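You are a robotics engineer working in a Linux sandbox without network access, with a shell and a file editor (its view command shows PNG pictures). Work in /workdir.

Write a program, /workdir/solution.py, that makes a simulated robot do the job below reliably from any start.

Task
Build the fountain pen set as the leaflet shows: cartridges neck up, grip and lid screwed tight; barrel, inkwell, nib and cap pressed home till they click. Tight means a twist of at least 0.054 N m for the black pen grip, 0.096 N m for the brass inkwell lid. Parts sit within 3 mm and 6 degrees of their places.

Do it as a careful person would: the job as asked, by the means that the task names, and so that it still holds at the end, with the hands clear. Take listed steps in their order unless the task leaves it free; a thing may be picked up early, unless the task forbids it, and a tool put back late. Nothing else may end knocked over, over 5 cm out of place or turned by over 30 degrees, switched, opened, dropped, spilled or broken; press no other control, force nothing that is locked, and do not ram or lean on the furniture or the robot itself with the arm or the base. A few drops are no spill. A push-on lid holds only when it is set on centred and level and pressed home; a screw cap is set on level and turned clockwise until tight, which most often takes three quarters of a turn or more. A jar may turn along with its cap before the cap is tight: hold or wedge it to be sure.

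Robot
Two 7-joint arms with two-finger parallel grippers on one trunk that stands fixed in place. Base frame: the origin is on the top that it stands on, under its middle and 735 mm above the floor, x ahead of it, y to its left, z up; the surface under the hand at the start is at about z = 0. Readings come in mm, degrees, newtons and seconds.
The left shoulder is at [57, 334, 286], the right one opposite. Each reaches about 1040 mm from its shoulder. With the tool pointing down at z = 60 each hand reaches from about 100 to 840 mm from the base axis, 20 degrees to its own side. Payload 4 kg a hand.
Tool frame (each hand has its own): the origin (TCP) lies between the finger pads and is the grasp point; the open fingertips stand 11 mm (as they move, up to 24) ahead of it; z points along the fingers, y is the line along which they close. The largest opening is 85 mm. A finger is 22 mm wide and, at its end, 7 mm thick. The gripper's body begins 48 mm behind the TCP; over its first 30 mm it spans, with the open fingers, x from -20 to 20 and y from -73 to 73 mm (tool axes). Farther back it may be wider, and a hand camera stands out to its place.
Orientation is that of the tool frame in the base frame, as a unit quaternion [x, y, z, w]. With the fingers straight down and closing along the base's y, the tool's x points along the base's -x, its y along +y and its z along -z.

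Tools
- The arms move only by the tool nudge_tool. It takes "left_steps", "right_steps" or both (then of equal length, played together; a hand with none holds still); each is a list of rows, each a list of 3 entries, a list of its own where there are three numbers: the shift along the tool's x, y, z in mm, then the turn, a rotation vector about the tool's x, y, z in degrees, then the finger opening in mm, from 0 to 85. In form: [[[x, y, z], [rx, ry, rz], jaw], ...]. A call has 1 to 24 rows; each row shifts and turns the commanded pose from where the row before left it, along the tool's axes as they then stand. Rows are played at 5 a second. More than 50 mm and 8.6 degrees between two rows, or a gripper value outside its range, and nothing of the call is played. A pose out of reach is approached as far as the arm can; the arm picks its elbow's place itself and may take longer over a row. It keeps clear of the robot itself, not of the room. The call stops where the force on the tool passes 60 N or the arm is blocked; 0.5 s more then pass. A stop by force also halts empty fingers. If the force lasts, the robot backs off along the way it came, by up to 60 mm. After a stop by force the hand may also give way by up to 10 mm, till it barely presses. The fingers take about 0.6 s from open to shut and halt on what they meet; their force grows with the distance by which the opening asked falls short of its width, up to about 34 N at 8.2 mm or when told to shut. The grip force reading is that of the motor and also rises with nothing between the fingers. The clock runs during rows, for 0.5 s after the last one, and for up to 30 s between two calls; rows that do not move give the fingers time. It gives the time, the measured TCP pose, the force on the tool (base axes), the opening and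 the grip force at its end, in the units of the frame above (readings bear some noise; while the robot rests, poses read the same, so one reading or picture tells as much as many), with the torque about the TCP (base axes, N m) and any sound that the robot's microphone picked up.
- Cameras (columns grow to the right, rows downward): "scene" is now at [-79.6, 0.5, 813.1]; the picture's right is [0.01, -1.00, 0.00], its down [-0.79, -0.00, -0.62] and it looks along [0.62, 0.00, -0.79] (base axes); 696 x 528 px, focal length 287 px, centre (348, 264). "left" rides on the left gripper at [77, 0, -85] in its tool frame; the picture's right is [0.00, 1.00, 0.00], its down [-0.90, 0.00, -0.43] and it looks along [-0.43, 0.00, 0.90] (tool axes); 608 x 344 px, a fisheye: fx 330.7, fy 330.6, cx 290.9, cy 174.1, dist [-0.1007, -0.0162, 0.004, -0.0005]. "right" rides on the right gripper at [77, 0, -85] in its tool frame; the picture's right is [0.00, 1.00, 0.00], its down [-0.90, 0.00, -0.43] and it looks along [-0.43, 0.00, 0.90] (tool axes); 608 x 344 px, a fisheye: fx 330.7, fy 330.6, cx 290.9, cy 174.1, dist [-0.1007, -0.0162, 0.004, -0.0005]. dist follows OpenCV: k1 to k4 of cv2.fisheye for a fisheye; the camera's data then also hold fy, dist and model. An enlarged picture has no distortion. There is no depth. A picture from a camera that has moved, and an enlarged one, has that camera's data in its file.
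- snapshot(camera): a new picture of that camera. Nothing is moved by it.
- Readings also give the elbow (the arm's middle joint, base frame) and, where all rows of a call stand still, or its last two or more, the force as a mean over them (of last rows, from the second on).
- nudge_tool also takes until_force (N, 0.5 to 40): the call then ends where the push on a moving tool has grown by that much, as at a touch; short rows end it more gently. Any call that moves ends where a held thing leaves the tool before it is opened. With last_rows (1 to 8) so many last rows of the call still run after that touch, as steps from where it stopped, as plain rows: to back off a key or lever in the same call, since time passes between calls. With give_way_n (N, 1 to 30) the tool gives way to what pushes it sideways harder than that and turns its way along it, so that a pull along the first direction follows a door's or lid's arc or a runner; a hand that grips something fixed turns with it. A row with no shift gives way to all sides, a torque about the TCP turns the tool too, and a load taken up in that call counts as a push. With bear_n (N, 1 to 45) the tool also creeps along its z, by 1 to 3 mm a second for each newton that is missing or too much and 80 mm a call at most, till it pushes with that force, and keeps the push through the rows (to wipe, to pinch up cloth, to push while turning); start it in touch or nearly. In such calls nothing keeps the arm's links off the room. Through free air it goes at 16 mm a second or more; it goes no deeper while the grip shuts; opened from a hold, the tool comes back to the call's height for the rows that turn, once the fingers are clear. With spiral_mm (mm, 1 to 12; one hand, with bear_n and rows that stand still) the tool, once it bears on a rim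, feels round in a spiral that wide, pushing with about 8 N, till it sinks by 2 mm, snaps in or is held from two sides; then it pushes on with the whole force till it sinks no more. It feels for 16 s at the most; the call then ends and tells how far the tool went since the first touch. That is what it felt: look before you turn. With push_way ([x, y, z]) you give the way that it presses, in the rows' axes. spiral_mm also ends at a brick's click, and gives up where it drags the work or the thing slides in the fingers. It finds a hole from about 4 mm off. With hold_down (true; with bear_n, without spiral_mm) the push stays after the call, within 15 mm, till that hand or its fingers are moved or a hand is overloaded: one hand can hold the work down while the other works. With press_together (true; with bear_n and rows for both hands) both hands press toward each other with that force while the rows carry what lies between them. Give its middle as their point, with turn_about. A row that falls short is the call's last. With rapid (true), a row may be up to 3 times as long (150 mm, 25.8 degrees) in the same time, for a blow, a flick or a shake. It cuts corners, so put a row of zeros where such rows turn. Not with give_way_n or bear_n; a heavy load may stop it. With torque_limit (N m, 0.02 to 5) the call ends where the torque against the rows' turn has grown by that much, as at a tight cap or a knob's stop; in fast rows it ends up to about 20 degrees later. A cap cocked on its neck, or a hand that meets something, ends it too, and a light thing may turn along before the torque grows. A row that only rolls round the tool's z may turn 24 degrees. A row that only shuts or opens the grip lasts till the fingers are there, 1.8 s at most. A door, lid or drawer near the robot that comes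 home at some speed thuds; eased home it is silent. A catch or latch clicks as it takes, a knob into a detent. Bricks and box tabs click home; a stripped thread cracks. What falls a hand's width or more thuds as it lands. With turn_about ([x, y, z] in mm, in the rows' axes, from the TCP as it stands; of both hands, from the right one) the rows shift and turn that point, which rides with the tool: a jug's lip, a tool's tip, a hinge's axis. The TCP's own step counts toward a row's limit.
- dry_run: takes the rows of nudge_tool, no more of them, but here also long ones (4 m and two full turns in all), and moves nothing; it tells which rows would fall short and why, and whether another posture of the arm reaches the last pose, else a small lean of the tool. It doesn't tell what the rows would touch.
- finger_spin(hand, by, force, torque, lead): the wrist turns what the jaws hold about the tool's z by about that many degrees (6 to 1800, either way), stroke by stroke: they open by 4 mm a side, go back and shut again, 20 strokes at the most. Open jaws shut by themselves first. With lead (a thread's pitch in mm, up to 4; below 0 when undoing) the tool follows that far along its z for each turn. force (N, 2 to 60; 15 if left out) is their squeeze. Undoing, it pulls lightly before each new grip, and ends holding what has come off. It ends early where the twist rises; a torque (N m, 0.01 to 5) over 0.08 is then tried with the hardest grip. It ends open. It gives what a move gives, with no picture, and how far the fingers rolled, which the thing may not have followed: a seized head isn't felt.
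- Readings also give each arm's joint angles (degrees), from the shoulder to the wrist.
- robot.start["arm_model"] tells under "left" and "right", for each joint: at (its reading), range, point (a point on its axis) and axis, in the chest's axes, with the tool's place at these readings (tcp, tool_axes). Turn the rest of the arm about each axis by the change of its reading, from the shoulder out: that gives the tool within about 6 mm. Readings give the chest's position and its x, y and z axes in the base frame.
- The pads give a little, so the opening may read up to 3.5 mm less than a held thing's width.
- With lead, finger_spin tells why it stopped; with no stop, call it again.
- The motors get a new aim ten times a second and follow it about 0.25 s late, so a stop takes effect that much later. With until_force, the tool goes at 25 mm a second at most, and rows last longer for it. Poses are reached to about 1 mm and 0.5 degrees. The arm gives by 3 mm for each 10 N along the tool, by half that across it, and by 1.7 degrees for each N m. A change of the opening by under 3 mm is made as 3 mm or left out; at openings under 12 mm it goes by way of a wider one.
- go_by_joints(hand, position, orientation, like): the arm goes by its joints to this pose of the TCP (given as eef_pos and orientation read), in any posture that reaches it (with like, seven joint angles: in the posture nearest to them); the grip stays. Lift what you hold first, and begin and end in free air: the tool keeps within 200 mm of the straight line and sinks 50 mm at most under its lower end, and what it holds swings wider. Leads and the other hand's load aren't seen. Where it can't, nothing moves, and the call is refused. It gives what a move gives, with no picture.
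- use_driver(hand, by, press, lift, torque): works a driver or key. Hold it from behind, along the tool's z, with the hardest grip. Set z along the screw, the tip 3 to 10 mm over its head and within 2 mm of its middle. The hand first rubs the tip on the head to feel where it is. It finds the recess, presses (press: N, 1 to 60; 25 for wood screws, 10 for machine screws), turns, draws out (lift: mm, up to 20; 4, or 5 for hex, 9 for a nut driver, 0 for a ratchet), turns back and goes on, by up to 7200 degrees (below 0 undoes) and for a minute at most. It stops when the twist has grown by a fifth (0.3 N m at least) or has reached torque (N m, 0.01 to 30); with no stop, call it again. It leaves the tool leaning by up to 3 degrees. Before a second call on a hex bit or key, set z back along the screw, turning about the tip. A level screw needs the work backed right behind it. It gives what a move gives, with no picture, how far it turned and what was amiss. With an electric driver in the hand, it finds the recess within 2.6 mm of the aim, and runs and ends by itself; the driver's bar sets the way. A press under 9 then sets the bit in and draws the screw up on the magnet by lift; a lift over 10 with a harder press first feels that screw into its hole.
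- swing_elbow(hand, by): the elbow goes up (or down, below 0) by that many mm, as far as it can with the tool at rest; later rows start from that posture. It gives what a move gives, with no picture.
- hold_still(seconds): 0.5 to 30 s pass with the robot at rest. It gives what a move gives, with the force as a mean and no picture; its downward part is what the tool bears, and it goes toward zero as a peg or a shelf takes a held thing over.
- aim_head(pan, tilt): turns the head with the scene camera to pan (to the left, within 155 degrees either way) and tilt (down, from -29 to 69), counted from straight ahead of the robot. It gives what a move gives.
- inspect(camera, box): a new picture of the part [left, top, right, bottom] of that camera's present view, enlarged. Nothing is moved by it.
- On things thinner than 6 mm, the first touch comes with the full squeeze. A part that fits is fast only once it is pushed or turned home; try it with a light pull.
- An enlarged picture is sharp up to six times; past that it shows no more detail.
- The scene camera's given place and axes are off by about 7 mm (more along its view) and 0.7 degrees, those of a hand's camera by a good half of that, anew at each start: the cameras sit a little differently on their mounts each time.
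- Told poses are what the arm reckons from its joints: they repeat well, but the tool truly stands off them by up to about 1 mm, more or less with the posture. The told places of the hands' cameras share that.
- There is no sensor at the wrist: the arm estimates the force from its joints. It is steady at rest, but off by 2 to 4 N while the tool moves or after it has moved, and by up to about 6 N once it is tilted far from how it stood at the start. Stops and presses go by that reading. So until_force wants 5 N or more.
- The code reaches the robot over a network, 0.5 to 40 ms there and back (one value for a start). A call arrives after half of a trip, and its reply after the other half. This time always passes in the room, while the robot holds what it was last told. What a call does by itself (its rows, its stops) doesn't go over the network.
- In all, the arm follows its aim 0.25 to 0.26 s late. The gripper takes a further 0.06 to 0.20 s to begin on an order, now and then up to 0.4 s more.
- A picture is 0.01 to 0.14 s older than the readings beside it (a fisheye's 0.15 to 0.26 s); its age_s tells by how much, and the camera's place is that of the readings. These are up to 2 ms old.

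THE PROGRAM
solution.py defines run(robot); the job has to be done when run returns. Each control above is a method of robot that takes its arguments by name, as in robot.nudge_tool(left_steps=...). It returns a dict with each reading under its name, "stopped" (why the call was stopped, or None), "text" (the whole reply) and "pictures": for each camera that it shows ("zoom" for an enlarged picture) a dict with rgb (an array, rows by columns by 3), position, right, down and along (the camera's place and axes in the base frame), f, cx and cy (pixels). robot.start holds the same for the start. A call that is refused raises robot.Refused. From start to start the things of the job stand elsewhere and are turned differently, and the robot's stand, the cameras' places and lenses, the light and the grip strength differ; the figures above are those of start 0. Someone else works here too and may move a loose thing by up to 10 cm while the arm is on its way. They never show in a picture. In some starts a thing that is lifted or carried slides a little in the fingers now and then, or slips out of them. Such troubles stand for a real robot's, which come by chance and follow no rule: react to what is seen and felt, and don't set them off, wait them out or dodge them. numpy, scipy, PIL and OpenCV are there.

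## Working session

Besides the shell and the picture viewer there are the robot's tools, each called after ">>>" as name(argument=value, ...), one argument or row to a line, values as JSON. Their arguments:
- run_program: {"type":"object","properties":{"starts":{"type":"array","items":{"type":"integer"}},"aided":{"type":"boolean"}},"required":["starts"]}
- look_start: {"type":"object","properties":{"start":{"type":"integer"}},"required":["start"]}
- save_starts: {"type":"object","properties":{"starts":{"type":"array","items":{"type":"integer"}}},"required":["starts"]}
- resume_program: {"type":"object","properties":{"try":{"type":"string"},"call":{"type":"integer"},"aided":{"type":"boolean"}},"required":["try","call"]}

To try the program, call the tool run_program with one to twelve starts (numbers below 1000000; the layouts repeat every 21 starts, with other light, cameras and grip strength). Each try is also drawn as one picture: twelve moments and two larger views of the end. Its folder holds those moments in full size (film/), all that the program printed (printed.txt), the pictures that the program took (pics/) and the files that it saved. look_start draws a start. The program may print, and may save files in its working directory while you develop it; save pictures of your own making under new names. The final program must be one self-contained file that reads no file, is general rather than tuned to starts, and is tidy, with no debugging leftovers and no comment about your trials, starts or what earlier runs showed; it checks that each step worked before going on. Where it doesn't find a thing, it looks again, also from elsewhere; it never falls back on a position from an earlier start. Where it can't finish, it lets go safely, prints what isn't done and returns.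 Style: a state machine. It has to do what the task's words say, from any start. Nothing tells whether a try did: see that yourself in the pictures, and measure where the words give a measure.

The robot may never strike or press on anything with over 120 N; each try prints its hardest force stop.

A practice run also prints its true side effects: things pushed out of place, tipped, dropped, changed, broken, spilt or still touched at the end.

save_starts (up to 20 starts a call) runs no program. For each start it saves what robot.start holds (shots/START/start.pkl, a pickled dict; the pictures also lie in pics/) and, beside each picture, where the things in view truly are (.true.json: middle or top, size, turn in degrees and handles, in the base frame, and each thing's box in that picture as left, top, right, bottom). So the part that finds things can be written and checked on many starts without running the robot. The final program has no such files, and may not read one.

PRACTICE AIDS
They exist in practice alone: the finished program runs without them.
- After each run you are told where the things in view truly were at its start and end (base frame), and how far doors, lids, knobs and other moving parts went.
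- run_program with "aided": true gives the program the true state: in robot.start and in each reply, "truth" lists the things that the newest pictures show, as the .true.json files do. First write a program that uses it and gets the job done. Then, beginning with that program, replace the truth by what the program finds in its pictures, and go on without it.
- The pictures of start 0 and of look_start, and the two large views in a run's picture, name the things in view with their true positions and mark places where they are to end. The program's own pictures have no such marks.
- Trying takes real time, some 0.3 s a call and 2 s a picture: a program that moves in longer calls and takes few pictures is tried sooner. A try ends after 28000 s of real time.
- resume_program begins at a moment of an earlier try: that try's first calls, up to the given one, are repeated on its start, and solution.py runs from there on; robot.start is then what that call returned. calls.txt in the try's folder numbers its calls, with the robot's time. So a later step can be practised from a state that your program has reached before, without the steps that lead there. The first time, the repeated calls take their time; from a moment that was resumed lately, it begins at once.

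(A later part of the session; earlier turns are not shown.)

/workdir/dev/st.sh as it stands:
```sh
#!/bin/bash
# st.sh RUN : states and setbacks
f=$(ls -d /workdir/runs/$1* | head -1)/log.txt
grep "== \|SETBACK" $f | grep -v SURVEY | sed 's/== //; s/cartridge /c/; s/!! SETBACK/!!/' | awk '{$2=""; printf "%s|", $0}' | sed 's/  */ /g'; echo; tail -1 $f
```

```bash
cd /workdir && cat dev/src/5_*.py dev/src/6_*.py
```

```text
# ------------------------------------------------------------------- world

@dataclass(frozen=True)
class Kind:
    """What is known of a loose thing."""
    shape: Shape
    colour: str             # the material that gives it away
    symmetry: float         # the turn after which it is the same again; 0 if it is round
    width: float = 0.0      # between the pads, held from above
    pinch: float = 0.0      # the height of the fingertips on it, held from above
    headings: tuple = ()    # where the hand's camera may be, seen from it
    waist: float = 0.0      # the height on it of the pads' middle, held crosswise

    @property
    def area(self):
        """About how large it shows."""
        return 0.7 * np.sort(np.ptp(self.shape.corners, axis=0))[1:].prod()

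    @property
    def banks(self):
        """How far the hand may lean to the side to grasp it where it lies."""
        return (0,) if 0 < self.symmetry < 360 else (0, 10, -10)


ALL_ROUND = tuple(range(0, 360, 15))
KINDS = {
    "stand": Kind(STAND, "green", 360),
    "inkwell": Kind(INKWELL, "blue", 90, 42.0, 14.0, (0, 90, 180, 270), 0.0),
    "lid": Kind(LID, "brass", 0, 32.0, 3.5, ALL_ROUND, -6.0),
    "barrel": Kind(BARREL, "peach", 60, 15.0, 36.0, (30, 90, 150, 210, 270, 330), 18.0),
    "cap": Kind(CAP, "peach", 360, 16.2, 22.0, (0, 15, -15, 30, -30, 45, -45), 1.0),
    "grip": Kind(GRIP, "black", 0, 11.6, 19.0, ALL_ROUND, 3.0),
    "cartridge": Kind(CARTRIDGE, "blue", 0, 7.4, 38.0, ALL_ROUND, 21.0),
    "nib": Kind(NIB, "brass", 360, 8.4, 12.0, ALL_ROUND, -3.0),
}
FIXTURES = {
    "board": (BOARD, Pose()),
    "pen rack": (PEN_RACK, Pose((-125, 70, 0))),
    "cartridge rack": (CARTRIDGE_RACK, Pose((202, -70, 0))),
    "peg": (PEG, Pose((-260.4, 14.8, 0))),
}
RACKED = {"barrel": (-70, 70, 0), "nib": (-180, 70, 4),
          "cartridge 1": (157, -70, 0), "cartridge 2": (202, -70, 0), "cartridge 3": (247, -70, 0)}
LOOSE = ["stand", "inkwell", "lid", "barrel", "cap", "grip", "cartridge 1", "cartridge 2", "cartridge 3", "nib"]


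def kind_of(name):
    return KINDS[name.split()[0]]


def middle_of(shape, pose):
    return pose.place(shape.length / 2 * Z)


@dataclass
class Hold:
    """A part in a hand, with its pose in the tool's frame."""
    arm: Arm
    name: str
    part: Pose
    aside: bool = False  # it is only held to be set down where there is more room

    @property
    def slant(self):
        """The angle between the part's axis and the hand's: 0 if its top is toward the hand."""
        return 180 - self.part.tilt


class Relief:
    """The height of what stands on the table, cell by cell."""

    CELL, CORNER, SIZE = 2.0, vec(-100, -800), (500, 800)

    def __init__(self, things):
        self.heights, self.widened = np.zeros(self.SIZE, np.float32), {}
        for shape, pose in things:
            for solid in shape.solids:
                cells = self.cells(pose.place(solid.corners))
                area = tuple(slice(low, high + 1) for low, high in zip(cells.min(0), cells.max(0)))
                spots = np.moveaxis(np.mgrid[area], 0, -1) * self.CELL + self.CORNER
                normals = solid.normals @ pose.axes.T
                limits = (solid.offsets + normals @ pose.origin - spots @ normals[:, :2].T) / (normals[:, 2] + 1e-9)
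                top = limits[..., normals[:, 2] > -1e-9].min(-1)
                bottom = limits[..., normals[:, 2] <= -1e-9].max(-1)
                self.heights[area] = np.maximum(self.heights[area], np.where(top > bottom, top, 0))

    def cells(self, points):
        return np.clip(np.round((points[..., :2] - self.CORNER) / self.CELL).astype(int), 0, np.array(self.SIZE) - 1)

    def under(self, points, margin=0):
        """The greatest height within the margin of each point; the least, if the margin is below 0."""
        if margin not in self.widened:
            across = 2 * round(abs(margin) / self.CELL) + 1
            kernel = cv2.getStructuringElement(cv2.MORPH_ELLIPSE, (across, across))
            self.widened[margin] = (cv2.dilate if margin > 0 else cv2.erode)(self.heights, kernel)
        cells = self.cells(points)
        return self.widened[margin][cells[..., 0], cells[..., 1]]


class World:
    """Where things are: fixtures and loose things in the base frame, built-in parts in the stand's."""

    def __init__(self):
        self.fixed, self.loose, self.built = {}, {}, {}
        self.last_relief = None, None

    def lay_board(self, board, leaflet):
        self.fixed = {name: (shape, board @ pose) for name, (shape, pose) in FIXTURES.items()}
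        self.fixed["leaflet"] = (LEAFLET, leaflet)
        self.loose = {name: board @ Pose(spot) for name, spot in RACKED.items() if name not in self.built}

    @property
    def board(self):
        return self.fixed["board"][1]

    @property
    def stand(self):
        return self.loose["stand"]

    def shape(self, name):
        if name == "stand":
            return Group([(STAND, Pose()), *((kind_of(part).shape, pose) for part, pose in self.built.items())])
        return kind_of(name).shape

    def things(self, without=()):
        poses = dict(self.loose)
        if "stand" in poses and "stand" not in without:
            poses.update({name: self.stand @ pose for name, pose in self.built.items()})
        things = {**self.fixed, **{name: (kind_of(name).shape, pose) for name, pose in poses.items()}}
        return [thing for name, thing in things.items() if name not in without]

    def racked(self, name):
        return name in RACKED and name in self.loose and near(self.loose[name], self.board @ Pose(RACKED[name]), 5, 20)

    def column(self, spot):
        """The parts that are built in at a spot of the stand, from the bottom up."""
        return [name for name, pose in self.built.items() if np.allclose(pose.origin[:2], spot)]

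    def top_at(self, spot):
        return self.stand.origin[2] + max(self.built[name].origin[2] + kind_of(name).shape.length for name in self.column(spot))

    def relief(self, without=()):
        things = self.things(without)
        key = [pose.origin.tolist() + pose.axes.tolist() for _, pose in things]
        if key != self.last_relief[0]:
            self.last_relief = key, Relief(things)
        return self.last_relief[1]


# -------------------------------------------------------------------- eyes

MOUNT = Pose((76.9, -0.1, -84.45), rot(-25.5 * Y) @ np.column_stack([Y, -X, Z]))
SCENERY = Group(FIXTURES.values())
ANGULAR = ("stand", "inkwell", "barrel")
LIKELY = 0.55  # the least score of a thing newly found from afar
SURE = 0.6     # a score that needs no second look
AT_REST = vec(5, 5, 0, 0, 0, 5)  # how far a fit may move a thing that rests on something


@dataclass
class Fit:
    pose: Pose
    score: float


def best_fit(fits):
    return max(fits, key=lambda fit: fit.score, default=Fit(Pose(), 0.0))


def camera_of(shot):
    axes = np.column_stack([shot["right"], shot["down"], shot["along"]])
    return Pose(shot["position"], Rotation.from_matrix(axes).as_matrix())


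def grid(xs, ys, zs):
    return vec(*itertools.product(xs, ys, zs))


def around(point, radius):
    return point + radius * unit(grid((-1, 0, 1), (-1, 0, 1), (-1, 0, 1)) + 1e-9)


def resting_poses(name, floor, picture, pixel):
    """Lists of poses on a floor with the thing's middle at a pixel: standing, lying and upside down."""
    kind = kind_of(name)
    turns = np.arange(0, kind.symmetry, 12) if name in ANGULAR else [0]
    standing = [rot(turn * Z) for turn in turns]
    level_axes = [lying((0, 0, 0), toward).axes for toward in range(0, 360, 12)]
    attitudes = [standing] if name == "stand" else [standing, level_axes, [axes @ rot(180 * X) for axes in standing]]

    def resting(axes):
        middle = axes @ (kind.shape.length / 2 * Z)
        height = floor - (kind.shape.corners @ axes.T)[:, 2].min() + middle[2]
        return Pose(picture.lift(pixel, height) - middle, axes)

    return [[resting(axes) for axes in attitude] for attitude in attitudes]


def settled(picture, shape, pose, relief):
    """The pose of a lying thing that looks the same in the picture, but rests on what is under it."""
    slopes, spans = line(0.7, 0.01, 1.0), shape.skin[:, 2] - shape.length / 2
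    for _ in range(2):
        skin, ends = pose.place(shape.skin), pose.place([0 * Z, shape.length * Z])
        rises = (relief.under(skin, -2) - skin[:, 2] - slopes * spans).max(1)
        heights = ends[:, 2] + rises.min() + slopes[rises.argmin()] * shape.length * vec(-0.5, 0.5)
        foot, top = map(picture.lift, picture.project(ends), heights)
        pose = pose.turned(turn_between(pose.axes[:, 2], top - foot), ends.mean(0)).shifted((foot + top) / 2 - ends.mean(0))
    return pose


def with_roll_seen(picture, name, pose):
    """The pose of the cap or the nib, turned about its axis to where the clip or the blade shows."""
    if name == "cap":
        picture = picture.screened([(CAP, pose)], pose.origin, 100)
    mark = CLIP if name == "cap" else NIB
    fit = best_fit(Fit(pose.spun(turn), picture.scores(mark, pose.spun(turn), blur=0.3)[0]) for turn in range(0, 360, 4))
    if fit.score < SEEN:
        return pose.spun(bearing(-pose.local(picture.camera.origin)))
    return refine(picture, mark, fit.pose, vec(0, 0, 0, 0, 0, 5), pose.axes, reaches=(0.5, 0.4))


class Eyes:
    """Takes pictures, finds things in them and keeps the world up to date."""

    def __init__(self, link, world):
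        self.link, self.world = link, world
        self.lenses = link.readings["pictures"]
        self.mounts = {"left": MOUNT, "right": MOUNT}
        self.tones = dict.fromkeys(self.lenses, (0, 0, 0))
        self.head = Pose()
        self.refuted = []  # finds that a close look didn't bear out

    def zoom(self, name, camera, points):
        """An enlarged shot of the part of a camera's view that takes in the points."""
        lens, seen = self.lenses[name], camera.local(points)
        off = np.linalg.norm(seen[:, :2], axis=1, keepdims=True) + 1e-9
        angles = np.arctan2(off, seen[:, 2:])
        pixels = (lens["cx"], lens["cy"]) + lens["f"] * seen[:, :2] / off * (np.tan(angles) if name == "scene" else angles)
        box = np.clip([pixels.min(0), pixels.max(0)], 0, lens["rgb"].shape[1::-1])
        return self.link.call("inspect", camera=name, box=[int(side) for side in box.ravel()])["pictures"]["zoom"]

    def from_head(self, points):
        return Picture(self.zoom("scene", self.head, points), self.head, self.tones["scene"])

    def from_hand(self, arm, points):
        """A picture from a hand's camera; its data also give the best reading of the tool's pose."""
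        self.link.call("hold_still", seconds=0.5)
        shot = self.zoom(arm.name, arm.tool @ MOUNT, points)
        arm.note(camera_of(shot) @ MOUNT.inverse())
        return Picture(shot, arm.tool @ self.mounts[arm.name], self.tones[arm.name], [(finger_shapes(arm.width), arm.tool)])

    def find_board(self):
        """Finds the board and the leaflet behind it with the head's camera."""
        self.link.call("aim_head", pan=0, tilt=62)
        self.link.call("hold_still", seconds=0.5)
        shot = self.link.call("snapshot", camera="scene")["pictures"]["scene"]
        self.head = camera_of(shot)
        ahead = vec(320, 0, BOARD_TOP)
        self.tones["scene"] = Picture(shot, self.head).tone_at(ahead + disc(90, 10))
        whole = Picture(shot, self.head, self.tones["scene"])
        board, _ = search(whole, SCENERY, [upright(ahead, yaw) for yaw in range(0, 360, 3)], disc(200, 10))
        picture = self.from_head(board.place(grid((-420, 420), (-190, 190), (0,))))
        board, _ = search(picture, SCENERY, [board.spun(turn) for turn in (0, -1, 1, -2, 2)], disc(16, 2))
        seen = refine(picture, SCENERY, board, vec(10, 10, 10, 1, 1, 1), reaches=(8, 5, 3, 2))
        if picture.scores(SCENERY, seen, blur=1.5)[0] < SEEN:
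            raise Setback("the board is not in sight")
        behind = board.at_height(0) @ Pose((0, 300, 0))
        leaflet, _ = search(whole, LEAFLET, [behind.spun(turn) for turn in range(-12, 13, 3)], disc(120, 5))
        self.world.lay_board(seen, leaflet)
        self.move_board(upright(seen.origin, seen.yaw).at_height(BOARD_TOP))

    def move_board(self, board):
        """Takes over a better pose of the board, and corrects the head camera's pose to agree with it."""
        change = board @ self.world.board.inverse()
        leaflet = change @ self.world.fixed["leaflet"][1]
        self.head = change @ self.head
        self.world.lay_board(board, upright(leaflet.origin, leaflet.yaw).at_height(0))

    def calibrate(self, arm, rack):
        """With the open hand over a rack: finds how the hand's camera sits and sees, and returns the rack's middle."""
        shape, pose = self.world.fixed[rack]
        self.tones[arm.name] = (0, 0, 0)
        picture = self.from_hand(arm, around(pose.origin, 120))
        self.tones[arm.name] = picture.tone_at(pose.origin + disc(100, 5))
        picture.tones -= np.float32(self.tones[arm.name])

        fingers = Picture(self.zoom(arm.name, MOUNT, grid((-25, 25), (-55, 55), (-55, 25))), MOUNT, self.tones[arm.name])
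        right, down, along = MOUNT.axes.T
        hand, score = search(fingers, OPEN_HAND, map(Pose, line(16, 1, along)), disc(11, 0.75, (right, down)))
        self.mounts[arm.name] = refine(fingers, OPEN_HAND, hand, vec(3, 3, 3, 0.6, 0.6, 0.6)).inverse() @ MOUNT
        picture.camera = arm.tool @ self.mounts[arm.name]

        picture = picture.screened([(kind_of(name).shape, part) for name, part in self.world.loose.items()], pose.origin, 120)
        pose, _ = search(picture, shape, [pose.spun(turn) for turn in (0, -2, 2)], disc(36, 2))
        pose = refine(picture, shape, pose, AT_REST, reaches=(3, 2, 1.2, 0.8))
        if min(score, picture.scores(shape, pose)[0]) < SEEN:
            raise Setback(f"the {arm.name} hand's camera doesn't see its fingers over the {rack}")
        return pose.origin

    def survey(self, without=()):
        """Confirms the loose things where they were, and searches for the others."""
        board = self.world.board
        pictures = [self.from_head(board.place(grid((-30 * side, 520 * side), (-220, 230), (0,)))) for side in (-1, 1)]
        names = [name for name in LOOSE if name not in self.world.built and name not in without]
        for name in [name for name in names if name in self.world.loose and not self.world.racked(name)]:
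            fit = self.match(name, pictures, [self.world.loose[name]], 4)
            if fit.score < SEEN or not near(fit.pose, self.world.loose[name], 3, 10):
                self.keep(name, self.second_look(name, fit))
        for name in [name for name in names if name not in self.world.loose]:
            self.keep(name, best_fit(self.second_look(name, fit) for fit in self.find(name, pictures)), LIKELY)

    def scan(self, arm, spot, names):
        """Searches for things round a spot with a hand's camera."""
        pictures = [self.from_hand(arm, around(spot + offset, 130)) for offset in grid((-90, 90), (-90, 90), (0,))]
        for name in names:
            self.keep(name, best_fit(self.find(name, pictures)))

    def keep(self, name, fit, least=SEEN):
        self.world.loose[name] = fit.pose
        if fit.score < least:
            del self.world.loose[name]

    def doubted(self, name, fit):
        """A fit with less of a score if it is upside down, or lies where the thing was looked for in vain."""
        middle = middle_of(kind_of(name).shape, fit.pose)
        refutals = sum(other == name and np.linalg.norm(middle - spot) < 20 for other, spot in self.refuted)
        return Fit(fit.pose, fit.score - 0.04 * (fit.pose.tilt > 150) - 0.08 * refutals)

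    def second_look(self, name, fit):
        if fit.score >= SURE:
            return fit
        shape = self.world.shape(name)
        picture = self.from_head(around(middle_of(shape, fit.pose), shape.span / 2 + 60))
        return self.doubted(name, self.match(name, [picture], [fit.pose], 4))

    def match(self, name, pictures, poses, reach, expected=False):
        """The best fit of a resting thing near one of the poses, in the picture that shows most of it."""
        shape = self.world.shape(name)
        middle = middle_of(shape, poses[0])
        picture = max(pictures, key=lambda picture: picture.inset(middle))
        picture = picture.screened(self.world.things([name]), middle, shape.span / 2 + reach)
        pose, _ = search(picture, shape, poses, disc(reach, max(1.0, reach / 8)))
        lies = 30 < pose.tilt < 150
        if lies:
            pose = settled(picture, shape, pose, self.world.relief([name]))
        give = AT_REST * (1, 1, 1, 1, 1, lies or name in ANGULAR)
        if give[5]:
            pose, _ = search(picture, shape, [pose.turned(turn * Z, middle_of(shape, pose)) for turn in (0, -3, 3, -6, 6)],
                             disc(3, 1))
        pose = refine(picture, shape, pose, give)
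        return Fit(pose, picture.bears_out(shape, pose) if expected else picture.scores(shape, pose)[0])

    def find(self, name, pictures):
        """The likeliest fits of a thing, tried in all its ways of resting on the unexplained patches of its colour."""
        kind, relief, board = kind_of(name), self.world.relief(), self.world.board
        patches = [(abs(np.log(area / kind.area)), pixel, picture) for picture in pictures
                   for area, pixel in picture.patches(kind.colour, self.world.things(), board.origin)
                   if area < 4 * kind.area and np.all(np.abs(board.local(picture.lift(pixel, BOARD_TOP))[:2]) < (530, 270))]
        fits = []
        for _, pixel, picture in sorted(patches, key=lambda patch: patch[0])[:7]:
            floors = {round(float(relief.under(picture.lift(pixel, z)))) for z in (0, 15, 35)}
            for floor in [BOARD_TOP] if name == "stand" else [floor for floor in floors if floor < 35]:
                for poses in resting_poses(name, floor, picture, pixel):
                    fit = self.match(name, pictures, poses, 27 if name == "stand" else 12)
                    skin = fit.pose.place(kind.shape.skin)
                    buried = np.mean(skin[:, 2] < relief.under(skin, -2) - 2)
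                    if buried < 0.03:
                        fits.append(self.doubted(name, fit))
            if best_fit(fits).score >= SURE:
                return [best_fit(fits)]
        return sorted(fits, key=lambda fit: -fit.score)[:3]

    def sight(self, arm, name):
        """Looks closely at a loose thing from the hand that is over it."""
        shape, pose = self.world.shape(name), self.world.loose[name]
        picture = self.from_hand(arm, around(middle_of(shape, pose), shape.span / 2 + 22))
        fit = self.match(name, [picture], [pose], 12)
        if not self.world.racked(name):
            flipped = self.match(name, [picture], [pose @ Pose(shape.length * Z, rot(180 * X))], 12)
            fit = flipped if flipped.score > fit.score + 0.03 else fit
            if name in ("cap", "nib"):
                fit.pose = with_roll_seen(picture, name, fit.pose)
        self.keep(name, fit)
        if name not in self.world.loose:
            self.refuted.append((name, middle_of(shape, pose)))
            raise Setback(f"the {name} is no longer where it was")

    def in_hand(self, picture, hold):
        """Corrects the pose of a held part, which may have slid or swung between the pads; returns it in the base frame."""
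        shape, tool = kind_of(hold.name).shape, hold.arm.tool
        pose, pads = tool @ hold.part, tool.place(12 * Z)
        slides = line(12, 0.5, pose.axes[:, 2])
        fits = []
        for turn in line(20, 1, 1.0).ravel():
            swung = pose.turned(turn * tool.axes[:, 1], pads)
            merits = picture.edge_scores(Rims(shape), swung, slides, 0.4) - 0.02 * np.hypot(np.linalg.norm(slides, axis=1), turn / 2)
            fits.append(Fit(swung.shifted(slides[merits.argmax()]), merits.max()))
        spin = 3 * (0 < kind_of(hold.name).symmetry < 360)
        pose = best_fit(fits).pose if not near(best_fit(fits).pose, pose, 2, 4) else pose
        pose = refine(picture, shape, pose, vec(0.5, 0.7, 0.15, 0.5, 1.0, spin), tool.axes, (1.2, 0.7, 0.5), pads)
        pose = with_roll_seen(picture, "cap", pose) if hold.name == "cap" and hold.slant < 45 else pose
        hold.part = tool.inverse() @ pose
        return pose

    def offered(self, taker, hold, offer):
        """Corrects the pose of a part that is held out to the taking hand, as that hand's camera sees it."""
        shape, pose = kind_of(hold.name).shape, offer @ hold.part
        middle = middle_of(shape, pose)
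        picture = self.from_hand(taker, around(middle, shape.span / 2 + 15))
        picture = picture.screened([(finger_shapes(hold.arm.width), offer)], middle, 100)
        swung = [pose.turned(turn * offer.axes[:, 1], offer.place(20 * Z)) for turn in range(-18, 19, 3)]
        fits = []
        for poses, shifts, doubt in (([pose], disc(4, 0.75, picture.camera.axes.T[:2]), 0.0),
                                     (swung, disc(12, 1, offer.axes.T[::2]), 0.05)):
            found = refine(picture, shape, search(picture, shape, poses, shifts)[0], vec(1, 1, 1, 1.5, 1.5, 0), pose.axes)
            fits.append(Fit(found, picture.bears_out(shape, found) - doubt))
        fit = best_fit(fits)
        if fit.score >= SEEN:
            hold.part = offer.inverse() @ (with_roll_seen(picture, "cap", fit.pose) if hold.name == "cap" else fit.pose)

    def host(self, picture, step):
        """Fits the stand, then the parts that the step's part goes on; returns the stand's frame as these have it."""
        self.keep("stand", self.match("stand", [picture], [self.world.stand], 10, expected=True))
        if "stand" not in self.world.loose:
            raise Setback("the stand is no longer where it was")
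        stand = self.world.stand
        under = [name for name in self.world.column(step.spot) if name != step.part][-2:]
        if not under:
            return stand
        column = Group((kind_of(name).shape, self.world.built[name]) for name in under)
        top = stand.place((*step.spot, column.length))
        picture = picture.screened(self.world.things(under), top, 80)
        pose, _ = search(picture, column, [stand], disc(4, 0.75))
        return refine(picture, column, pose, vec(2, 2, 0.1, 1, 1, 2), reaches=(1.2, 0.7, 0.5), about=top)

    def barrel_turn(self, arm, step):
        """How far the barrel under the step's part stands turned in its socket, counter-clockwise."""
        barrel = self.world.built["barrel"]
        middle = middle_of(BARREL, self.world.stand @ barrel)
        picture = self.from_hand(arm, np.vstack([around(middle + 25 * Z, 45), around(middle - 25 * Z, 50)]))
        barrel = self.host(picture, step) @ barrel
        picture = picture.screened(self.world.things(["barrel"]), middle, 80)
        barrel = refine(picture, BARREL, barrel, vec(0.5, 0.5, 0.3, 0.5, 0.5, 8), reaches=(1.2, 0.7, 0.5, 0.4))
        return wrap(barrel.yaw - self.world.stand.yaw, 60)

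    def seated(self, arm, step):
        """Looks at a part that was let go on the stand; returns its pose, or None if it isn't there."""
        shape, believed = kind_of(step.part).shape, self.world.built[step.part]
        middle = middle_of(shape, self.world.stand @ believed)
        picture = self.from_hand(arm, np.vstack([around(middle, shape.span / 2 + 10), around(middle - 30 * Z, 50)]))
        host = self.host(picture, step)
        picture = picture.screened(self.world.things([step.part]), middle, shape.span)
        heights = np.arange(step.home - 1, max(step.let_go, believed.origin[2]) + 8, 4)
        pose, _ = search(picture, shape, [host @ believed.at_height(z) for z in heights], line(2, 1, host.axes[:, 2]))
        slides = line(5, 0.25, host.axes[:, 2])
        pose = pose.shifted(slides[picture.edge_scores(Rims(shape), pose, slides, 0.3).argmax()])
        pose = refine(picture, shape, pose, vec(0.3, 0.3, 0.5, 0.7, 0.7, 0), reaches=(1.2, 0.7, 0.5), about=pose.origin)
        if picture.bears_out(shape, pose) < SEEN:
            return None
        self.world.built[step.part] = believed.at_height(host.local(pose.origin)[2])
        return pose
```

```bash
cd /workdir && cat dev/src/4_*.py dev/src/7_*.py
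```

```text
# -------------------------------------------------------------------- arms

WRIST_BACK = 310.0
ELBOW_HEIGHT = 700.0
MAX_ROWS = 24


class Link:
    """The line to the robot: keeps the newest readings, and counts the catches heard to snap in and not to pop out again."""

    def __init__(self, robot):
        self.robot, self.readings, self.clicks = robot, robot.start, 0

    def call(self, control, **arguments):
        try:
            reply = getattr(self.robot, control)(**arguments)
        except self.robot.Refused as refusal:
            raise Setback(f"{control} was refused: {refusal}") from refusal
        if "left_eef_pos" in reply:
            self.readings = reply
        heard = " ".join(line for line in reply["text"].splitlines() if line.startswith("heard:"))
        self.clicks += heard.count("snap") - heard.count("pop")
        return reply


class Arm:
    def __init__(self, link, name):
        self.link, self.name = link, name
        self.side = 1 if name == "left" else -1
        self.shoulder = vec(58, 334 * self.side, 286)
        self.rest = pointing_down((330, 540 * self.side, 300), 0)
        self.jaw = 85.0
        self.noted = None, None

    def reading(self, what):
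        return self.link.readings[f"{self.name}_{what}"]

    @property
    def tool(self):
        readings, pose = self.noted
        if readings is self.link.readings:
            return pose
        return Pose(self.reading("eef_pos"), Rotation.from_quat(self.reading("orientation")).as_matrix())

    def note(self, tool):
        """Takes a finer reading of the tool's pose, which holds till the next readings come."""
        self.noted = self.link.readings, tool

    @property
    def width(self):
        return self.reading("gripper_width")

    @property
    def upthrust(self):
        return self.reading("force")[2]

    def to_wrist(self, tool):
        return tool.origin - WRIST_BACK * tool.axes[:, 2] - self.shoulder

    def swing(self, tool):
        """How far the camera faces away from straight out; the last joint has to make up for it."""
        return wrap(heading_and_lean(tool)[0] - bearing(self.to_wrist(tool)))

    def path(self, start, goal, start_swing, pace, roll_pace=8.0):
        """Poses from start to goal, a row apart, that never wind the last joint through its end."""
        heading0, lean0 = heading_and_lean(start)
        heading1, lean1 = heading_and_lean(goal)
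        wanted = self.swing(goal) - start_swing + bearing(self.to_wrist(goal)) - bearing(self.to_wrist(start))
        roll = wanted + wrap(heading1 - heading0 - wanted)
        shift = goal.origin - start.origin
        turn = abs(roll) + np.linalg.norm(lean1 - lean0)
        count = int(np.ceil(max(np.linalg.norm(shift) / pace, turn / roll_pace, 1)))
        return [pointing_down(start.origin + t * shift, heading0 + t * roll, lean0 + t * (lean1 - lean0))
                for t in np.arange(1, count + 1) / count]

    def play(self, rows, **options):
        for first in range(0, len(rows), MAX_ROWS):
            reply = self.link.call("nudge_tool", **{f"{self.name}_steps": rows[first:first + MAX_ROWS]}, **options)
            if reply["stopped"]:
                break
        return reply

    def row(self, shift=(0, 0, 0), turn=(0, 0, 0)):
        return [[float(v) for v in shift], [float(v) for v in turn], float(self.jaw)]

    def move(self, *goals, pace=35.0, roll_pace=8.0, **options):
        """Goes through the goals and returns why the robot stopped short, if it did."""
        poses = [self.tool]
        joint = -self.side * self.reading("joint angles")[6]
        swing = joint + wrap(self.swing(poses[0]) - joint)
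        for goal in goals:
            poses += self.path(poses[-1], goal, swing, pace, roll_pace)
            swing = self.swing(goal)
        steps = [a.inverse() @ b for a, b in zip(poses, poses[1:])]
        return self.play([self.row(step.origin, rotvec_of(step.axes)) for step in steps], **options)["stopped"]

    def shift(self, by, pace=15.0, **options):
        return self.move(self.tool.shifted(by), pace=pace, **options)

    def roll(self, angle, pace, sink=0.0, **options):
        """Turns about the tool's z, clockwise as seen from behind it."""
        count = int(np.ceil(abs(angle) / pace))
        return self.play([self.row(sink / count * Z, angle / count * Z)] * count, **options)["stopped"]

    def set_jaw(self, opening):
        self.jaw = opening
        self.play([self.row()] * 3)
        return self.width

    def raise_elbow(self):
        if self.reading("elbow")[2] < ELBOW_HEIGHT - 30:
            self.link.call("swing_elbow", hand=self.name, by=ELBOW_HEIGHT - self.reading("elbow")[2])

    def unfold(self):
        """Takes the elbow-up posture at the arm's resting place."""
        out = bearing(self.to_wrist(self.rest))
        like = [-self.side * out, 5, 0, 105, 0, 70, self.side * out]
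        self.link.call("go_by_joints", hand=self.name, position=self.rest.origin.tolist(),
                       orientation=Rotation.from_matrix(self.rest.axes).as_quat().tolist(), like=like)


# ------------------------------------------------------------------- plans

REACH = (255.0, 720.0)  # of the wrist, from the shoulder
MAX_SWING = 145.0
LEANS = (0, 8, -8, 15, -15)
GAPS = (8, 5, 3)  # between an open finger and what it is to grasp
HEADROOM = 16.0
PEN_HEIGHT = 160.0
DETOUR = 6.0  # the cost of first shifting a part to where there is more room
PASSING = 3.5  # the usual cost of passing a part from hand to hand
MEETING = vec(350, 0, 0)  # the hands pass things over above this spot


@dataclass(frozen=True)
class Step:
    """A step of the leaflet. Heights are those of the part's foot, in the stand's frame."""
    part: str
    fastening: str   # "click", "push" or "screw"
    spot: tuple
    clear: float     # above this it is clear of what it goes on
    entered: float   # below this it has surely gone in
    let_go: float
    home: float
    turns: int = 0

    def seat(self, height, turn=0.0):
        return upright((*self.spot, height), turn)


STEPS = [
    Step("barrel", "click", (0, 0), 48, 44, 22, 22),
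    Step("cartridge 1", "push", (0, 0), 92, 83, 59, 32),
    Step("grip", "screw", (0, 0), 105, 90.5, 88, 85, turns=3),
    Step("nib", "click", (0, 0), 120, 116, 110, 110),
    Step("cap", "click", (0, 0), 144, 112, 97, 97),
    Step("inkwell", "click", (-58, 0), 21, 18, 13, 13),
    Step("lid", "screw", (-58, 0), 53, 51, 49, 45, turns=2),
    Step("cartridge 2", "push", (58, 17.8), 42, 38, 22, 22),
    Step("cartridge 3", "push", (58, -17.8), 42, 38, 22, 22),
]


@dataclass
class Plan:
    """A pose for a hand, reached straight down from `rise` above it."""
    arm: Arm
    tool: Pose
    cost: float
    width: float = 0.0    # of what comes between the fingers
    opening: float = 0.0
    rise: float = 0.0
    aside: bool = False

    @property
    def hover(self):
        return self.tool.shifted(self.rise * Z)

    def costlier(self, by):
        return replace(self, cost=self.cost + by)


def cheapest(plans):
    return min(plans, key=lambda plan: plan.cost, default=Plan(None, Pose(), np.inf))


def feasible(plan, purpose):
    if plan.cost == np.inf:
        raise Setback(f"no hand gets into place to {purpose}")
    return plan


@functools.lru_cache
def hand_points(*openings):
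    """Points all over the hand, with the fingers at each of the openings."""
    boxes = [(box, 4.0 if k < 6 else 12.0) for opening in openings for k, box in enumerate(hand_boxes(opening))]
    return np.vstack([grid(*(np.linspace(low, high, int((high - low) / spacing) + 2) for low, high in box))
                      for box, spacing in dict.fromkeys(boxes)])


def crowding(relief, tool, *openings):
    """The cost of how near the hand comes to things."""
    points = hand_points(*openings)
    lift = np.where(points[:, 2] < -40, 3.0, 0.3)
    points = tool.place(points)
    for margin, cost in ((12, 0.0), (8, 0.4), (4, 1.2), (2, 4.0), (0, 9.0)):
        if np.all(points[:, 2] - lift > relief.under(points, margin)):
            return cost
    return np.inf


def hands_meet(one, its_opening, other, other_opening):
    points = one.local(other.place(hand_points(other_opening)))[:, None]
    spans = vec(*hand_boxes(its_opening))
    margins = np.where(np.arange(len(spans)) < 6, 1.5, 10.0)[:, None]
    return ((points > spans[..., 0] - margins) & (points < spans[..., 1] + margins)).all(-1).any()


def strain(arm, tool):
    """The cost of how near a pose comes to the arm's limits."""
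    reach, swing = np.linalg.norm(arm.to_wrist(tool)), abs(arm.swing(tool))
    if not REACH[0] <= reach <= REACH[1] or swing > MAX_SWING:
        return np.inf
    return (max(0.0, REACH[0] + 35 - reach, reach - REACH[1] + 60) / 45) ** 2 + (swing / 130) ** 4


def leant(tips, heading, lean, width):
    """The tool's pose with the fingertips' middle at a point, leant about the line along which they close."""
    tool = pointing_down(tips, heading)
    tool = tool.turned(lean * tool.axes[:, 1])
    return tool.shifted(-fingertip(width) * tool.axes[:, 2])


def droop(lean):
    """How far a leaning fingertip's lower corner is below its middle."""
    return 11 * abs(np.sin(np.radians(lean)))


def lean_cost(lean):
    return (lean / 11) ** 2


@functools.lru_cache
def from_above(pinch, width, headings, leans=LEANS):
    """Tool poses in an upright part's frame, each with its cost."""
    return [(leant((pinch + droop(lean)) * Z, heading, lean, width), lean_cost(lean))
            for heading in headings for lean in leans]


def grasps_by_top(name, part=Pose()):
    """Grasps from which a part can be put in, each as the tool's pose, the width held and a cost."""
    kind = kind_of(name)
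    return [(part @ tool, kind.width, cost + (name == "cap") * (heading_and_lean(tool)[0] / 60) ** 2)
            for tool, cost in from_above(kind.pinch, kind.width, kind.headings)]


def grasps_at(spot, headings, width, relief, banks=(0,)):
    """Grasps that reach as far beyond a spot as there is room for; `banks` lean the hand to the side."""
    grasps = []
    for heading, lean, bank in itertools.product(headings, LEANS, banks):
        tool = leant(spot, heading, lean, width)
        tool = tool.turned(bank * tool.axes[:, 0], spot)
        points = tool.place(hand_points(width, width + 2 * GAPS[-1]))
        depths = {min(8.0, (points[:, 2] - relief.under(points, margin)).min() - 1.2) for margin in (0, 4)}
        grasps += [(tool.shifted(depth * tool.axes[:, 2]), width, lean_cost(lean) + lean_cost(bank) + 1 / depth)
                   for depth in depths if depth > 1]
    return grasps


def grasps_by_foot(kind, part, relief):
    """Grasps of a part that lies or is upside down; they leave its top free for the other hand."""
    if part.tilt > 150:
        return grasps_at(part.place((kind.waist + 3) * Z), [part.spun(turn).yaw for turn in kind.headings], kind.width, relief)
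    along = bearing(part.axes[:, 2])
    return grasps_at(part.place(kind.waist * Z), (along, along + 180), kind.width, relief, kind.banks)


def grasps_anyhow(kind, part, relief):
    """Grasps that will do to shift a part: anywhere along it, or by its two ends."""
    if part.tilt < 30:
        return [(part @ tool, kind.width, cost) for tool, cost in from_above(kind.pinch, kind.width, kind.headings)]
    if part.tilt > 150:
        return grasps_by_foot(kind, part, relief)
    length, along, grasps = kind.shape.length, bearing(part.axes[:, 2]), []
    for waist in np.linspace(-4, length + 4, 9):
        grasps += [(tool, width, cost + abs(waist - length / 2) / 20) for tool, width, cost in grasps_at(
            part.place(waist * Z), (along, along + 180), kind.width, relief, kind.banks)]
    for offset in (-7, 0, 7) if kind.shape is not NIB else ():
        grasps += [(tool, width, cost + 1 + abs(offset) / 7) for tool, width, cost in grasps_at(
            middle_of(kind.shape, part) + offset * level(along + 90), (along + 90, along - 90), length, relief)]
    return grasps


class Planner:
    """Chooses hands and their poses."""

    def __init__(self, world, arms):
        self.world, self.arms = world, arms
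        self.failed = []  # poses that a hand didn't get to or on with

    def other(self, arm):
        return self.arms[arm is self.arms[0]]

    def rate(self, arm, tool, width, rise, relief, gaps=GAPS):
        """A plan for a pose, with the fingers as far open beside a width as there is room for."""
        cost = strain(arm, tool) + strain(arm, tool.shifted(rise * Z))
        if cost == np.inf:
            return Plan(arm, tool, cost)
        distance, angle = apart(arm.tool.at_height(0), tool.at_height(0))
        cost += 0.4 * min(1.0, distance / 10) + 0.3 * min(1.0, angle / 15)
        cost += 2.0 * sum(other is arm and near(pose, tool, 40, 40) for other, pose in self.failed)
        return cheapest(Plan(arm, tool, cost + (gaps[0] - gap) / 5 + crowding(relief, tool, width, width + 2 * gap),
                             width, min(85.0, width + 2 * gap), rise) for gap in gaps)

    def seating(self, step):
        """A function that plans, for an arm and the part's pose in its hand, where to put the part in."""
        kind, relief, known = kind_of(step.part), self.world.relief(self.world.column(step.spot)), {}
        seats = [self.world.stand @ step.seat(step.let_go, turn) for turn in np.arange(0, 360, kind.symmetry or 15)]

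        def plan(arm, part):
            plans = []
            for tool in (seat @ part.inverse() for seat in seats):
                key = arm, *np.round(tool.axes.ravel(), 2)
                if key not in known:
                    known[key] = self.rate(arm, tool, kind.width, step.clear + HEADROOM - step.let_go, relief, gaps=(4,))
                plans.append(known[key])
            return cheapest(plans)

        return plan

    def pick(self, step):
        """Where to grasp a loose part so that it can go on to its place, or else to somewhere with more room."""
        kind, part = kind_of(step.part), self.world.loose[step.part]
        relief, seating = self.world.relief([step.part]), self.seating(step)
        top = part.place(kind.shape.corners)[:, 2].max()

        def rated(arm, grasps):
            return [self.rate(arm, tool, width, max(40.0, top + HEADROOM + fingertip(0) - tool.origin[2]), relief).costlier(cost)
                    for tool, width, cost in grasps]

        plans = []
        for arm in self.arms:
            if part.tilt < 30:
                plans += [plan.costlier(seating(arm, plan.tool.inverse() @ part).cost)
                          for plan in rated(arm, grasps_by_top(step.part, part)) if plan.cost < np.inf]
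            else:
                plans += self.with_passing(rated(arm, grasps_by_foot(kind, part, relief)), step, part)
        if cheapest(plans).cost > DETOUR + PASSING * (part.tilt >= 30) and not self.world.racked(step.part):
            plans += [replace(plan.costlier(DETOUR + PASSING * (part.tilt >= 30)), aside=True) for arm in self.arms
                      for plan in rated(arm, grasps_anyhow(kind, part, relief))]
        return feasible(cheapest(plans), f"pick up the {step.part}")

    def with_passing(self, plans, step, part):
        """The best plan with the hand's camera toward either end of the part, with the cost of passing the part on."""
        best = [cheapest(plan for plan in plans if end * plan.tool.axes[:, 0] @ part.axes[:, 2] >= 0) for end in (1, -1)]
        return [plan.costlier(self.passing(Hold(plan.arm, step.part, plan.tool.inverse() @ part), step)[1].cost)
                for plan in best if plan.cost < np.inf]

    def passing(self, hold, step, meeting=None):
        """The giving hand's pose, unless that is settled, and the plan for the hand that takes the part by its top."""
        kind, giver, taker = kind_of(hold.name), hold.arm, self.other(hold.arm)
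        relief, seating = self.world.relief(), self.seating(step)
        toward = taker.side * Y
        lean = unit(np.cross(-Z, toward)) * np.clip(hold.slant / 2, 40, 90)
        heading = bearing(toward if hold.part.axes[0, 2] > 0 else -toward)
        best = None, cheapest([])
        for offer in [meeting] if meeting else [pointing_down(MEETING + z * Z, heading, lean) for z in range(130, 280, 35)]:
            cost = strain(giver, offer) + crowding(relief, offer, kind.width + 16) + offer.origin[2] / 100
            for tool, _, extra in grasps_by_top(hold.name, offer @ hold.part):
                extra += 2 * (tool.axes[:, 1] @ offer.axes[:, 1]) ** 2  # crossed fingers centre the part both ways
                if cost + extra + strain(taker, tool) >= best[1].cost:
                    continue
                plan = self.rate(taker, tool, kind.width, 0.0, relief, gaps=(8,)).costlier(cost + extra)
                if plan.cost < best[1].cost and not hands_meet(offer, kind.width + 16, tool, plan.opening):
                    plan = plan.costlier(seating(taker, tool.inverse() @ offer @ hold.part).cost)
                    best = (offer, plan) if plan.cost < best[1].cost else best
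        return best

    def at_part(self, name, pinch, width, headings=ALL_ROUND, leans=LEANS, gap=5):
        """Plans for the fingertips at a height on a built-in part once it is home, for both arms and all headings."""
        step = next(step for step in STEPS if step.part == name)
        part, relief = self.world.stand @ step.seat(step.home), self.world.relief(self.world.column(step.spot))
        rise = max(0.0, self.world.top_at(step.spot) + HEADROOM - part.origin[2] - pinch)
        return [self.rate(arm, part @ tool, width, rise, relief, (gap,)).costlier(cost)
                for arm in self.arms for tool, cost in from_above(pinch, width, headings, leans)]

    def strokes(self, step):
        """The plan for the middle of the screwing strokes, and how far they turn to each side of it."""
        plans = self.at_part(step.part, kind_of(step.part).pinch, kind_of(step.part).width, leans=(0,))
        options = []
        for ring in (plans[:len(ALL_ROUND)], plans[len(ALL_ROUND):]):
            for middle, half in itertools.product(range(len(ring)), range(1, 6)):
                worst = max(ring[(middle + k) % len(ring)].cost for k in range(-half, half + 1))
                options.append((replace(ring[middle], cost=worst + 6 / half), 15.0 * half))
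        plan, half = min(options, key=lambda option: option[0].cost)
        return feasible(plan, f"screw the {step.part}"), half

    def free_spot(self, hold):
        """Where to set a held part down on the board, well away from everything."""
        shape, relief, board = kind_of(hold.name).shape, self.world.relief(), self.world.board
        plans = []
        for spot in board.place(grid(range(-320, 321, 40), range(-100, 101, 40), (0,))):
            room = sum(relief.under(spot, margin) <= BOARD_TOP + 1 for margin in (30, 50, 70))
            tool = pointing_down(spot, bearing(spot - hold.arm.shoulder))
            tool = tool.shifted((BOARD_TOP - (tool @ hold.part).place(shape.corners)[:, 2].min()) * Z)
            if room:
                plan = self.rate(hold.arm, tool, hold.arm.width, shape.span + HEADROOM, relief)
                plans.append(plan.costlier(np.linalg.norm(spot - board.origin) / 200 - 2 * room))
        return feasible(cheapest(plans), f"set down the {hold.name}")

    def route(self, arm, goal, hold):
        """Poses that lead up, across and down to a goal, no higher than it takes to clear everything."""
        relief, start, points = self.world.relief(), arm.tool, hand_points(round(arm.width), round(arm.jaw))
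        if hold and hold.arm is arm:
            points = np.vstack([points, hold.part.place(kind_of(hold.name).shape.skin)])
        cruise, unknown = 0.0, 0.0 if "stand" in self.world.loose else PEN_HEIGHT
        for pose in [start, *arm.path(start, goal, arm.swing(start), 12.0)]:
            placed, wrist = pose.place(points), arm.to_wrist(pose)
            over_things = (np.maximum(relief.under(placed, 10), unknown) + HEADROOM - 4 - placed[:, 2]).max()
            over_shoulder = np.sqrt(max(0.0, REACH[0] ** 2 - wrist[:2] @ wrist[:2])) - abs(wrist[2])
            cruise = max(cruise, pose.origin[2] + max(over_things, over_shoulder if over_shoulder > 0 else -np.inf))
        up = [start.at_height(cruise)] if cruise > start.origin[2] + 1 else []
        over = [goal.at_height(cruise)] if cruise > goal.origin[2] + 1 else []
        return [*up, *over, goal]
```

```bash
cd /workdir && cat dev/dbg.py && for n in 4 5 9; do dev/st.sh 033_start$n; done
```

```text
# ---- dev only
import sys, pickle, time, base64, traceback
np.set_printoptions(precision=1, suppress=True, linewidth=220)
class G: n = 0; job = None; truth = []; log = None; rec = None; t = 0; live = True; resume = None; stop = None; seen = {}
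def L(*a):
    s = '%4d %5.0f ' % (G.n, G.t) + ' '.join(str(x) for x in a)
    if G.log: G.log.write(s + '\n'); G.log.flush()
    else: print(s)
def pp(p): return (p.origin.copy(), p.axes.copy())
def snap(j):
    w, e = j.world, j.eyes
    return dict(fixed={k: pp(v[1]) for k, v in w.fixed.items()}, loose={k: pp(v) for k, v in w.loose.items()}, built={k: pp(v) for k, v in w.built.items()},
        mounts={k: pp(v) for k, v in e.mounts.items()}, tones=dict(e.tones), head=pp(e.head), steps=[s.part for s in j.steps],
        lenses={k: dict(f=v['f'], cx=v['cx'], cy=v['cy'], shape=v['rgb'].shape) for k, v in e.lenses.items()},
        hold=j.hold and (j.hold.arm.name, j.hold.name, pp(j.hold.part), {k: v for k, v in vars(j.hold).items() if k not in ('arm', 'name', 'part')}), jaws=[a.jaw for a in j.arms], clicks=j.link.clicks,
        plain={k: v for k, v in vars(j).items() if isinstance(v, (bool, int, float))}, n=G.n)
def restore(j, s):
    w, e = j.world, j.eyes
    w.fixed = {k: (LEAFLET if k == 'leaflet' else FIXTURES[k][0], Pose(*v)) for k, v in s['fixed'].items()}
    w.loose = {k: Pose(*v) for k, v in s['loose'].items()}; w.built = {k: Pose(*v) for k, v in s['built'].items()}
    e.mounts = {k: Pose(*v) for k, v in s['mounts'].items()}; e.tones = dict(s['tones']); e.head = Pose(*s['head'])
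    e.lenses = {k: dict(v, rgb=np.zeros(v['shape'], np.uint8)) for k, v in s['lenses'].items()}
    j.steps = [x for x in STEPS if x.part in s['steps']]
    for a, v in zip(j.arms, s['jaws']): a.jaw = v
    h = s['hold']; j.hold = h and Hold(j.arms[h[0] == 'right'], h[1], Pose(*h[2]), **h[3])
    vars(j).update(s['plain']); j.link.clicks = s.get('clicks', 0)
    if 'clicks' not in s: j.clicks_due = int(j.steps[0].fastening == 'click' and not (j.fastened and j.steps[0].part in w.built))
def terr(name, pose):
    k = name.split()[0]; shape = kind_of(name).shape
    c = [o for o in G.truth if o['name'].split()[-1] == k]
    if not c: return 'no truth'
    m = middle_of(shape, pose); o = min(c, key=lambda o: np.linalg.norm(m - o['centre']))
    return 'err %s tilt %.0f/%s yaw %.1f/%s' % (m - o['centre'], pose.tilt, o['tilt'], pose.yaw if pose.tilt < 45 else bearing(pose.axes[:, 2]), o['yaw'])
_call = Link.call
def call(s, control, **a):
    r = _call(s, control, **a); G.n += 1; G.t = r.get('time_s', G.t)
    if r.get('truth'): G.truth = r['truth']
    if G.rec:
        q = {k: v for k, v in r.items() if k != 'pictures'}; q['pictures'] = {k: {x: y for x, y in v.items() if x != 'rgb'} for k, v in (r.get('pictures') or {}).items()}
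        pickle.dump(('call', G.n, control, a, q), G.rec); G.rec.flush()
    if control not in ('inspect', 'snapshot', 'hold_still', 'aim_head'):
        h = a.get('hand') or ('left' if 'left_steps' in a else 'right')
        L('   .', control[:5], h[0], len(a.get(h + '_steps', [])), {k: v for k, v in a.items() if k not in ('left_steps', 'right_steps', 'hand', 'position', 'orientation', 'like', 'push_way')} or '', np.array(r[h + '_eef_pos']), 'F', np.array(r[h + '_force']), 'w', r[h + '_gripper_width'], (r['stopped'] or '')[:70], [l for l in r['text'].splitlines() if l.startswith('heard')] or '')
    return r
Link.call = call
def enc(a): return ('arm', a.name) if isinstance(a, Arm) else ('step', a.part) if isinstance(a, Step) else ('hold',) if isinstance(a, Hold) else ('pose', pp(a)) if isinstance(a, Pose) else ('plain', a) if isinstance(a, (str, int, float, list, tuple, np.ndarray)) else ('other',)
def wrapm(cls, name, after=None, mark=False, before=None):
    f = getattr(cls, name)
    def g(s, *a, **k):
        if mark and G.rec: pickle.dump(('mark', G.n, cls.__name__ + '.' + name, [enc(x) for x in a], snap(G.job)), G.rec); G.rec.flush()
        if before: before(s, *a)
        t = time.process_time(); r = f(s, *a, **k)
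        if after: after(r, time.process_time() - t, s, *a)
        return r
    setattr(cls, name, g)
def entering(name):
    def f(s):
        L('==', name.upper(), s.steps[0].part if s.steps else '')
        if G.stop and G.stop(s, name): raise SystemExit
    return f
for _s in State:
    if _s is not State.DONE: wrapm(Job, _s.name.lower(), mark=True, before=entering(_s.name.lower()))
def dplan(p): return 'none' if p.arm is None else '%s at %s swing %.0f lean %.0f cost %.1f open %.0f%s' % (p.arm.name, p.tool.origin, p.arm.swing(p.tool), np.linalg.norm(heading_and_lean(p.tool)[1]), p.cost, p.opening, ' ASIDE' * p.aside)
wrapm(Job, 'aim', mark=True)
wrapm(Picture, 'bears_out', after=lambda r, *a: setattr(G, 'score', r))
for _m in ('find_board', 'survey', 'scan', 'sight'): wrapm(Eyes, _m, mark=True, after=lambda r, t, s, *a, _m=_m: t > 3 and L('  ', _m, 'cpu %.0f' % t))
wrapm(Eyes, 'calibrate', mark=True, after=lambda r, t, s, arm, rack: L('  calibrate', arm.name, (MOUNT.inverse() @ s.mounts[arm.name]).origin, rotvec_of(MOUNT.axes.T @ s.mounts[arm.name].axes), 'rack off', r - s.world.fixed[rack][1].origin, 'cpu %.0f' % t))
wrapm(Eyes, 'keep', after=lambda r, t, s, name, fit, *a: L('  keep', name, '%.2f' % fit.score, fit.pose.origin, terr(name, fit.pose)))
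def _ih(s, picture, hold, *a): G.was = hold.part
wrapm(Eyes, 'in_hand', before=_ih, after=lambda r, t, s, pic, hold, *a: L('  in_hand', hold.name, '%.2f' % pic.scores(kind_of(hold.name).shape, r)[0], 'moved', hold.part.origin - G.was.origin, rotvec_of(hold.part.axes @ G.was.axes.T), terr(hold.name, r), 'seen yaw %.1f' % with_roll_seen(pic, 'cap', r).yaw if hold.name == 'cap' else ''))
wrapm(Eyes, 'barrel_turn', mark=True, after=lambda r, t, s, *a: L('  barrel_turn %.1f' % r, terr('barrel', s.world.stand.spun(r) @ s.world.built['barrel'])))
wrapm(Eyes, 'offered', mark=True, before=_ih, after=lambda r, t, s, taker, hold, offer: L('  offered', hold.name, '%.2f' % G.score, 'moved', hold.part.origin - G.was.origin, rotvec_of(hold.part.axes @ G.was.axes.T), terr(hold.name, offer @ hold.part)))
wrapm(Eyes, 'host', after=lambda r, t, s, pic, step: L('  host off stand', s.world.stand.local(r.place((*step.spot, step.entered))) - (*step.spot, step.entered), rotvec_of(s.world.stand.axes.T @ r.axes)))
wrapm(Eyes, 'seated', mark=True, after=lambda r, t, s, arm, step: L('  seated', step.part, '%.2f' % G.score, r and 'proud %.1f %s' % (s.world.built[step.part].origin[2] - step.home, terr(step.part, r))))
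wrapm(Planner, 'pick', after=lambda r, t, s, *a: L('  plan pick', dplan(r)))
wrapm(Planner, 'passing', after=lambda r, t, s, *a: sys._getframe(2).f_code.co_name == 'hand_over' and L('  plan pass', r[0] and r[0].origin, dplan(r[1])))
wrapm(Planner, 'strokes', after=lambda r, t, s, *a: L('  plan strokes', r[1], dplan(r[0])))
wrapm(Job, 'feel_in', after=lambda r, t, s, *a: L('  feel_in', r, 'foot %.1f' % foot_height(a[0], a[2])))
wrapm(Job, 'press', after=lambda r, t, s, arm, step, goal, idle, *a: L('  press', r, 'goal %.1f idle %.1f' % (goal, idle)))
_sb = Setback.__init__
Setback.__init__ = lambda s, *a: (L('!! SETBACK', *a), _sb(s, *a))[1]
def run(robot):
    G.log, G.rec = open('log.txt', 'w'), open('rec.pkl', 'wb')
    robot.start.setdefault('pictures', {})
    pickle.dump(('call', 0, 'start', {}, {k: v for k, v in robot.start.items() if k != 'pictures'}), G.rec)
    G.job = j = Job(robot)
    try:
        if G.resume:
            name, s = pickle.loads(base64.b64decode(G.resume)); restore(j, s); G.n = s['n']
            first = [State[name.upper()]]; o = j.orient; j.orient = lambda: first.pop() if first else o()
        j.run()
    except SystemExit: print('dev stop')
    except Exception: L(traceback.format_exc()); print(traceback.format_exc())
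    L('END cpu %.0f' % time.process_time())
0 ORIENT barrel|22 PICK barrel|29 INSERT barrel|44 CHECK barrel|50 PICK c1|57 INSERT c1|64 PUSH c1|77 CHECK c1|84 PICK grip|92 HAND_OVER grip|103 INSERT grip|110 SCREW grip|147 SQUARE grip|152 CHECK grip|159 PICK nib|166 INSERT nib|175 CHECK nib|182 PICK cap|205 HAND_OVER cap|217 INSERT cap|236 CHECK cap|242 PICK inkwell|249 INSERT inkwell|261 CHECK inkwell|268 PICK lid|275 INSERT lid|283 SCREW lid|286 !! the lid isn't on the stand|286 RECOVER lid|294 SWEEP lid|312 PICK lid|318 !! the lid is no longer where it was|318 RECOVER lid|326 SWEEP lid|344 PICK lid|349 !! the lid is no longer where it was|349 RECOVER lid|357 SWEEP lid|395 !! the lid is nowhere in sight, unless it is in its place|395 RECOVER lid|400 SCREW lid|462 RESEAT lid|475 CHECK lid|482 PICK c2|489 INSERT c2|500 CHECK c2|506 PICK c3|513 INSERT c3|524 CHECK c3|527 FINISH|
 528   899 END cpu 109
0 ORIENT barrel|21 PICK barrel|28 INSERT barrel|44 CHECK barrel|53 PICK c1|61 INSERT c1|77 PUSH c1|91 CHECK c1|100 SWEEP grip|109 PICK grip|117 SET_DOWN grip|125 PICK grip|129 !! the grip is no longer where it was|129 RECOVER grip|134 PICK grip|141 HAND_OVER grip|152 INSERT grip|159 SCREW grip|196 SQUARE grip|201 CHECK grip|207 PICK nib|214 INSERT nib|225 CHECK nib|233 PICK cap|240 HAND_OVER cap|255 INSERT cap|272 CHECK cap|279 PICK inkwell|287 INSERT inkwell|302 CHECK inkwell|308 PICK lid|315 INSERT lid|316 !! the lid slipped out of the fingers|316 RECOVER lid|321 PICK lid|328 INSERT lid|335 SCREW lid|380 CHECK lid|386 PICK c2|393 INSERT c2|405 CHECK c2|411 PICK c3|418 INSERT c3|430 CHECK c3|433 FINISH|
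 435   721 END cpu 84
0 ORIENT barrel|18 PICK barrel|25 INSERT barrel|40 CHECK barrel|46 PICK c1|53 INSERT c1|68 PUSH c1|86 CHECK c1|92 PICK grip|100 SET_DOWN grip|108 PICK grip|115 HAND_OVER grip|126 INSERT grip|133 SCREW grip|170 SQUARE grip|175 CHECK grip|181 PICK nib|188 INSERT nib|197 CHECK nib|203 PICK cap|210 HAND_OVER cap|225 INSERT cap|237 CHECK cap|244 PICK inkwell|251 INSERT inkwell|263 CHECK inkwell|269 PICK lid|280 INSERT lid|294 SCREW lid|343 CHECK lid|350 PICK c2|357 INSERT c2|372 CHECK c2|379 PICK c3|387 INSERT c3|398 CHECK c3|401 FINISH|
 403   672 END cpu 60
```

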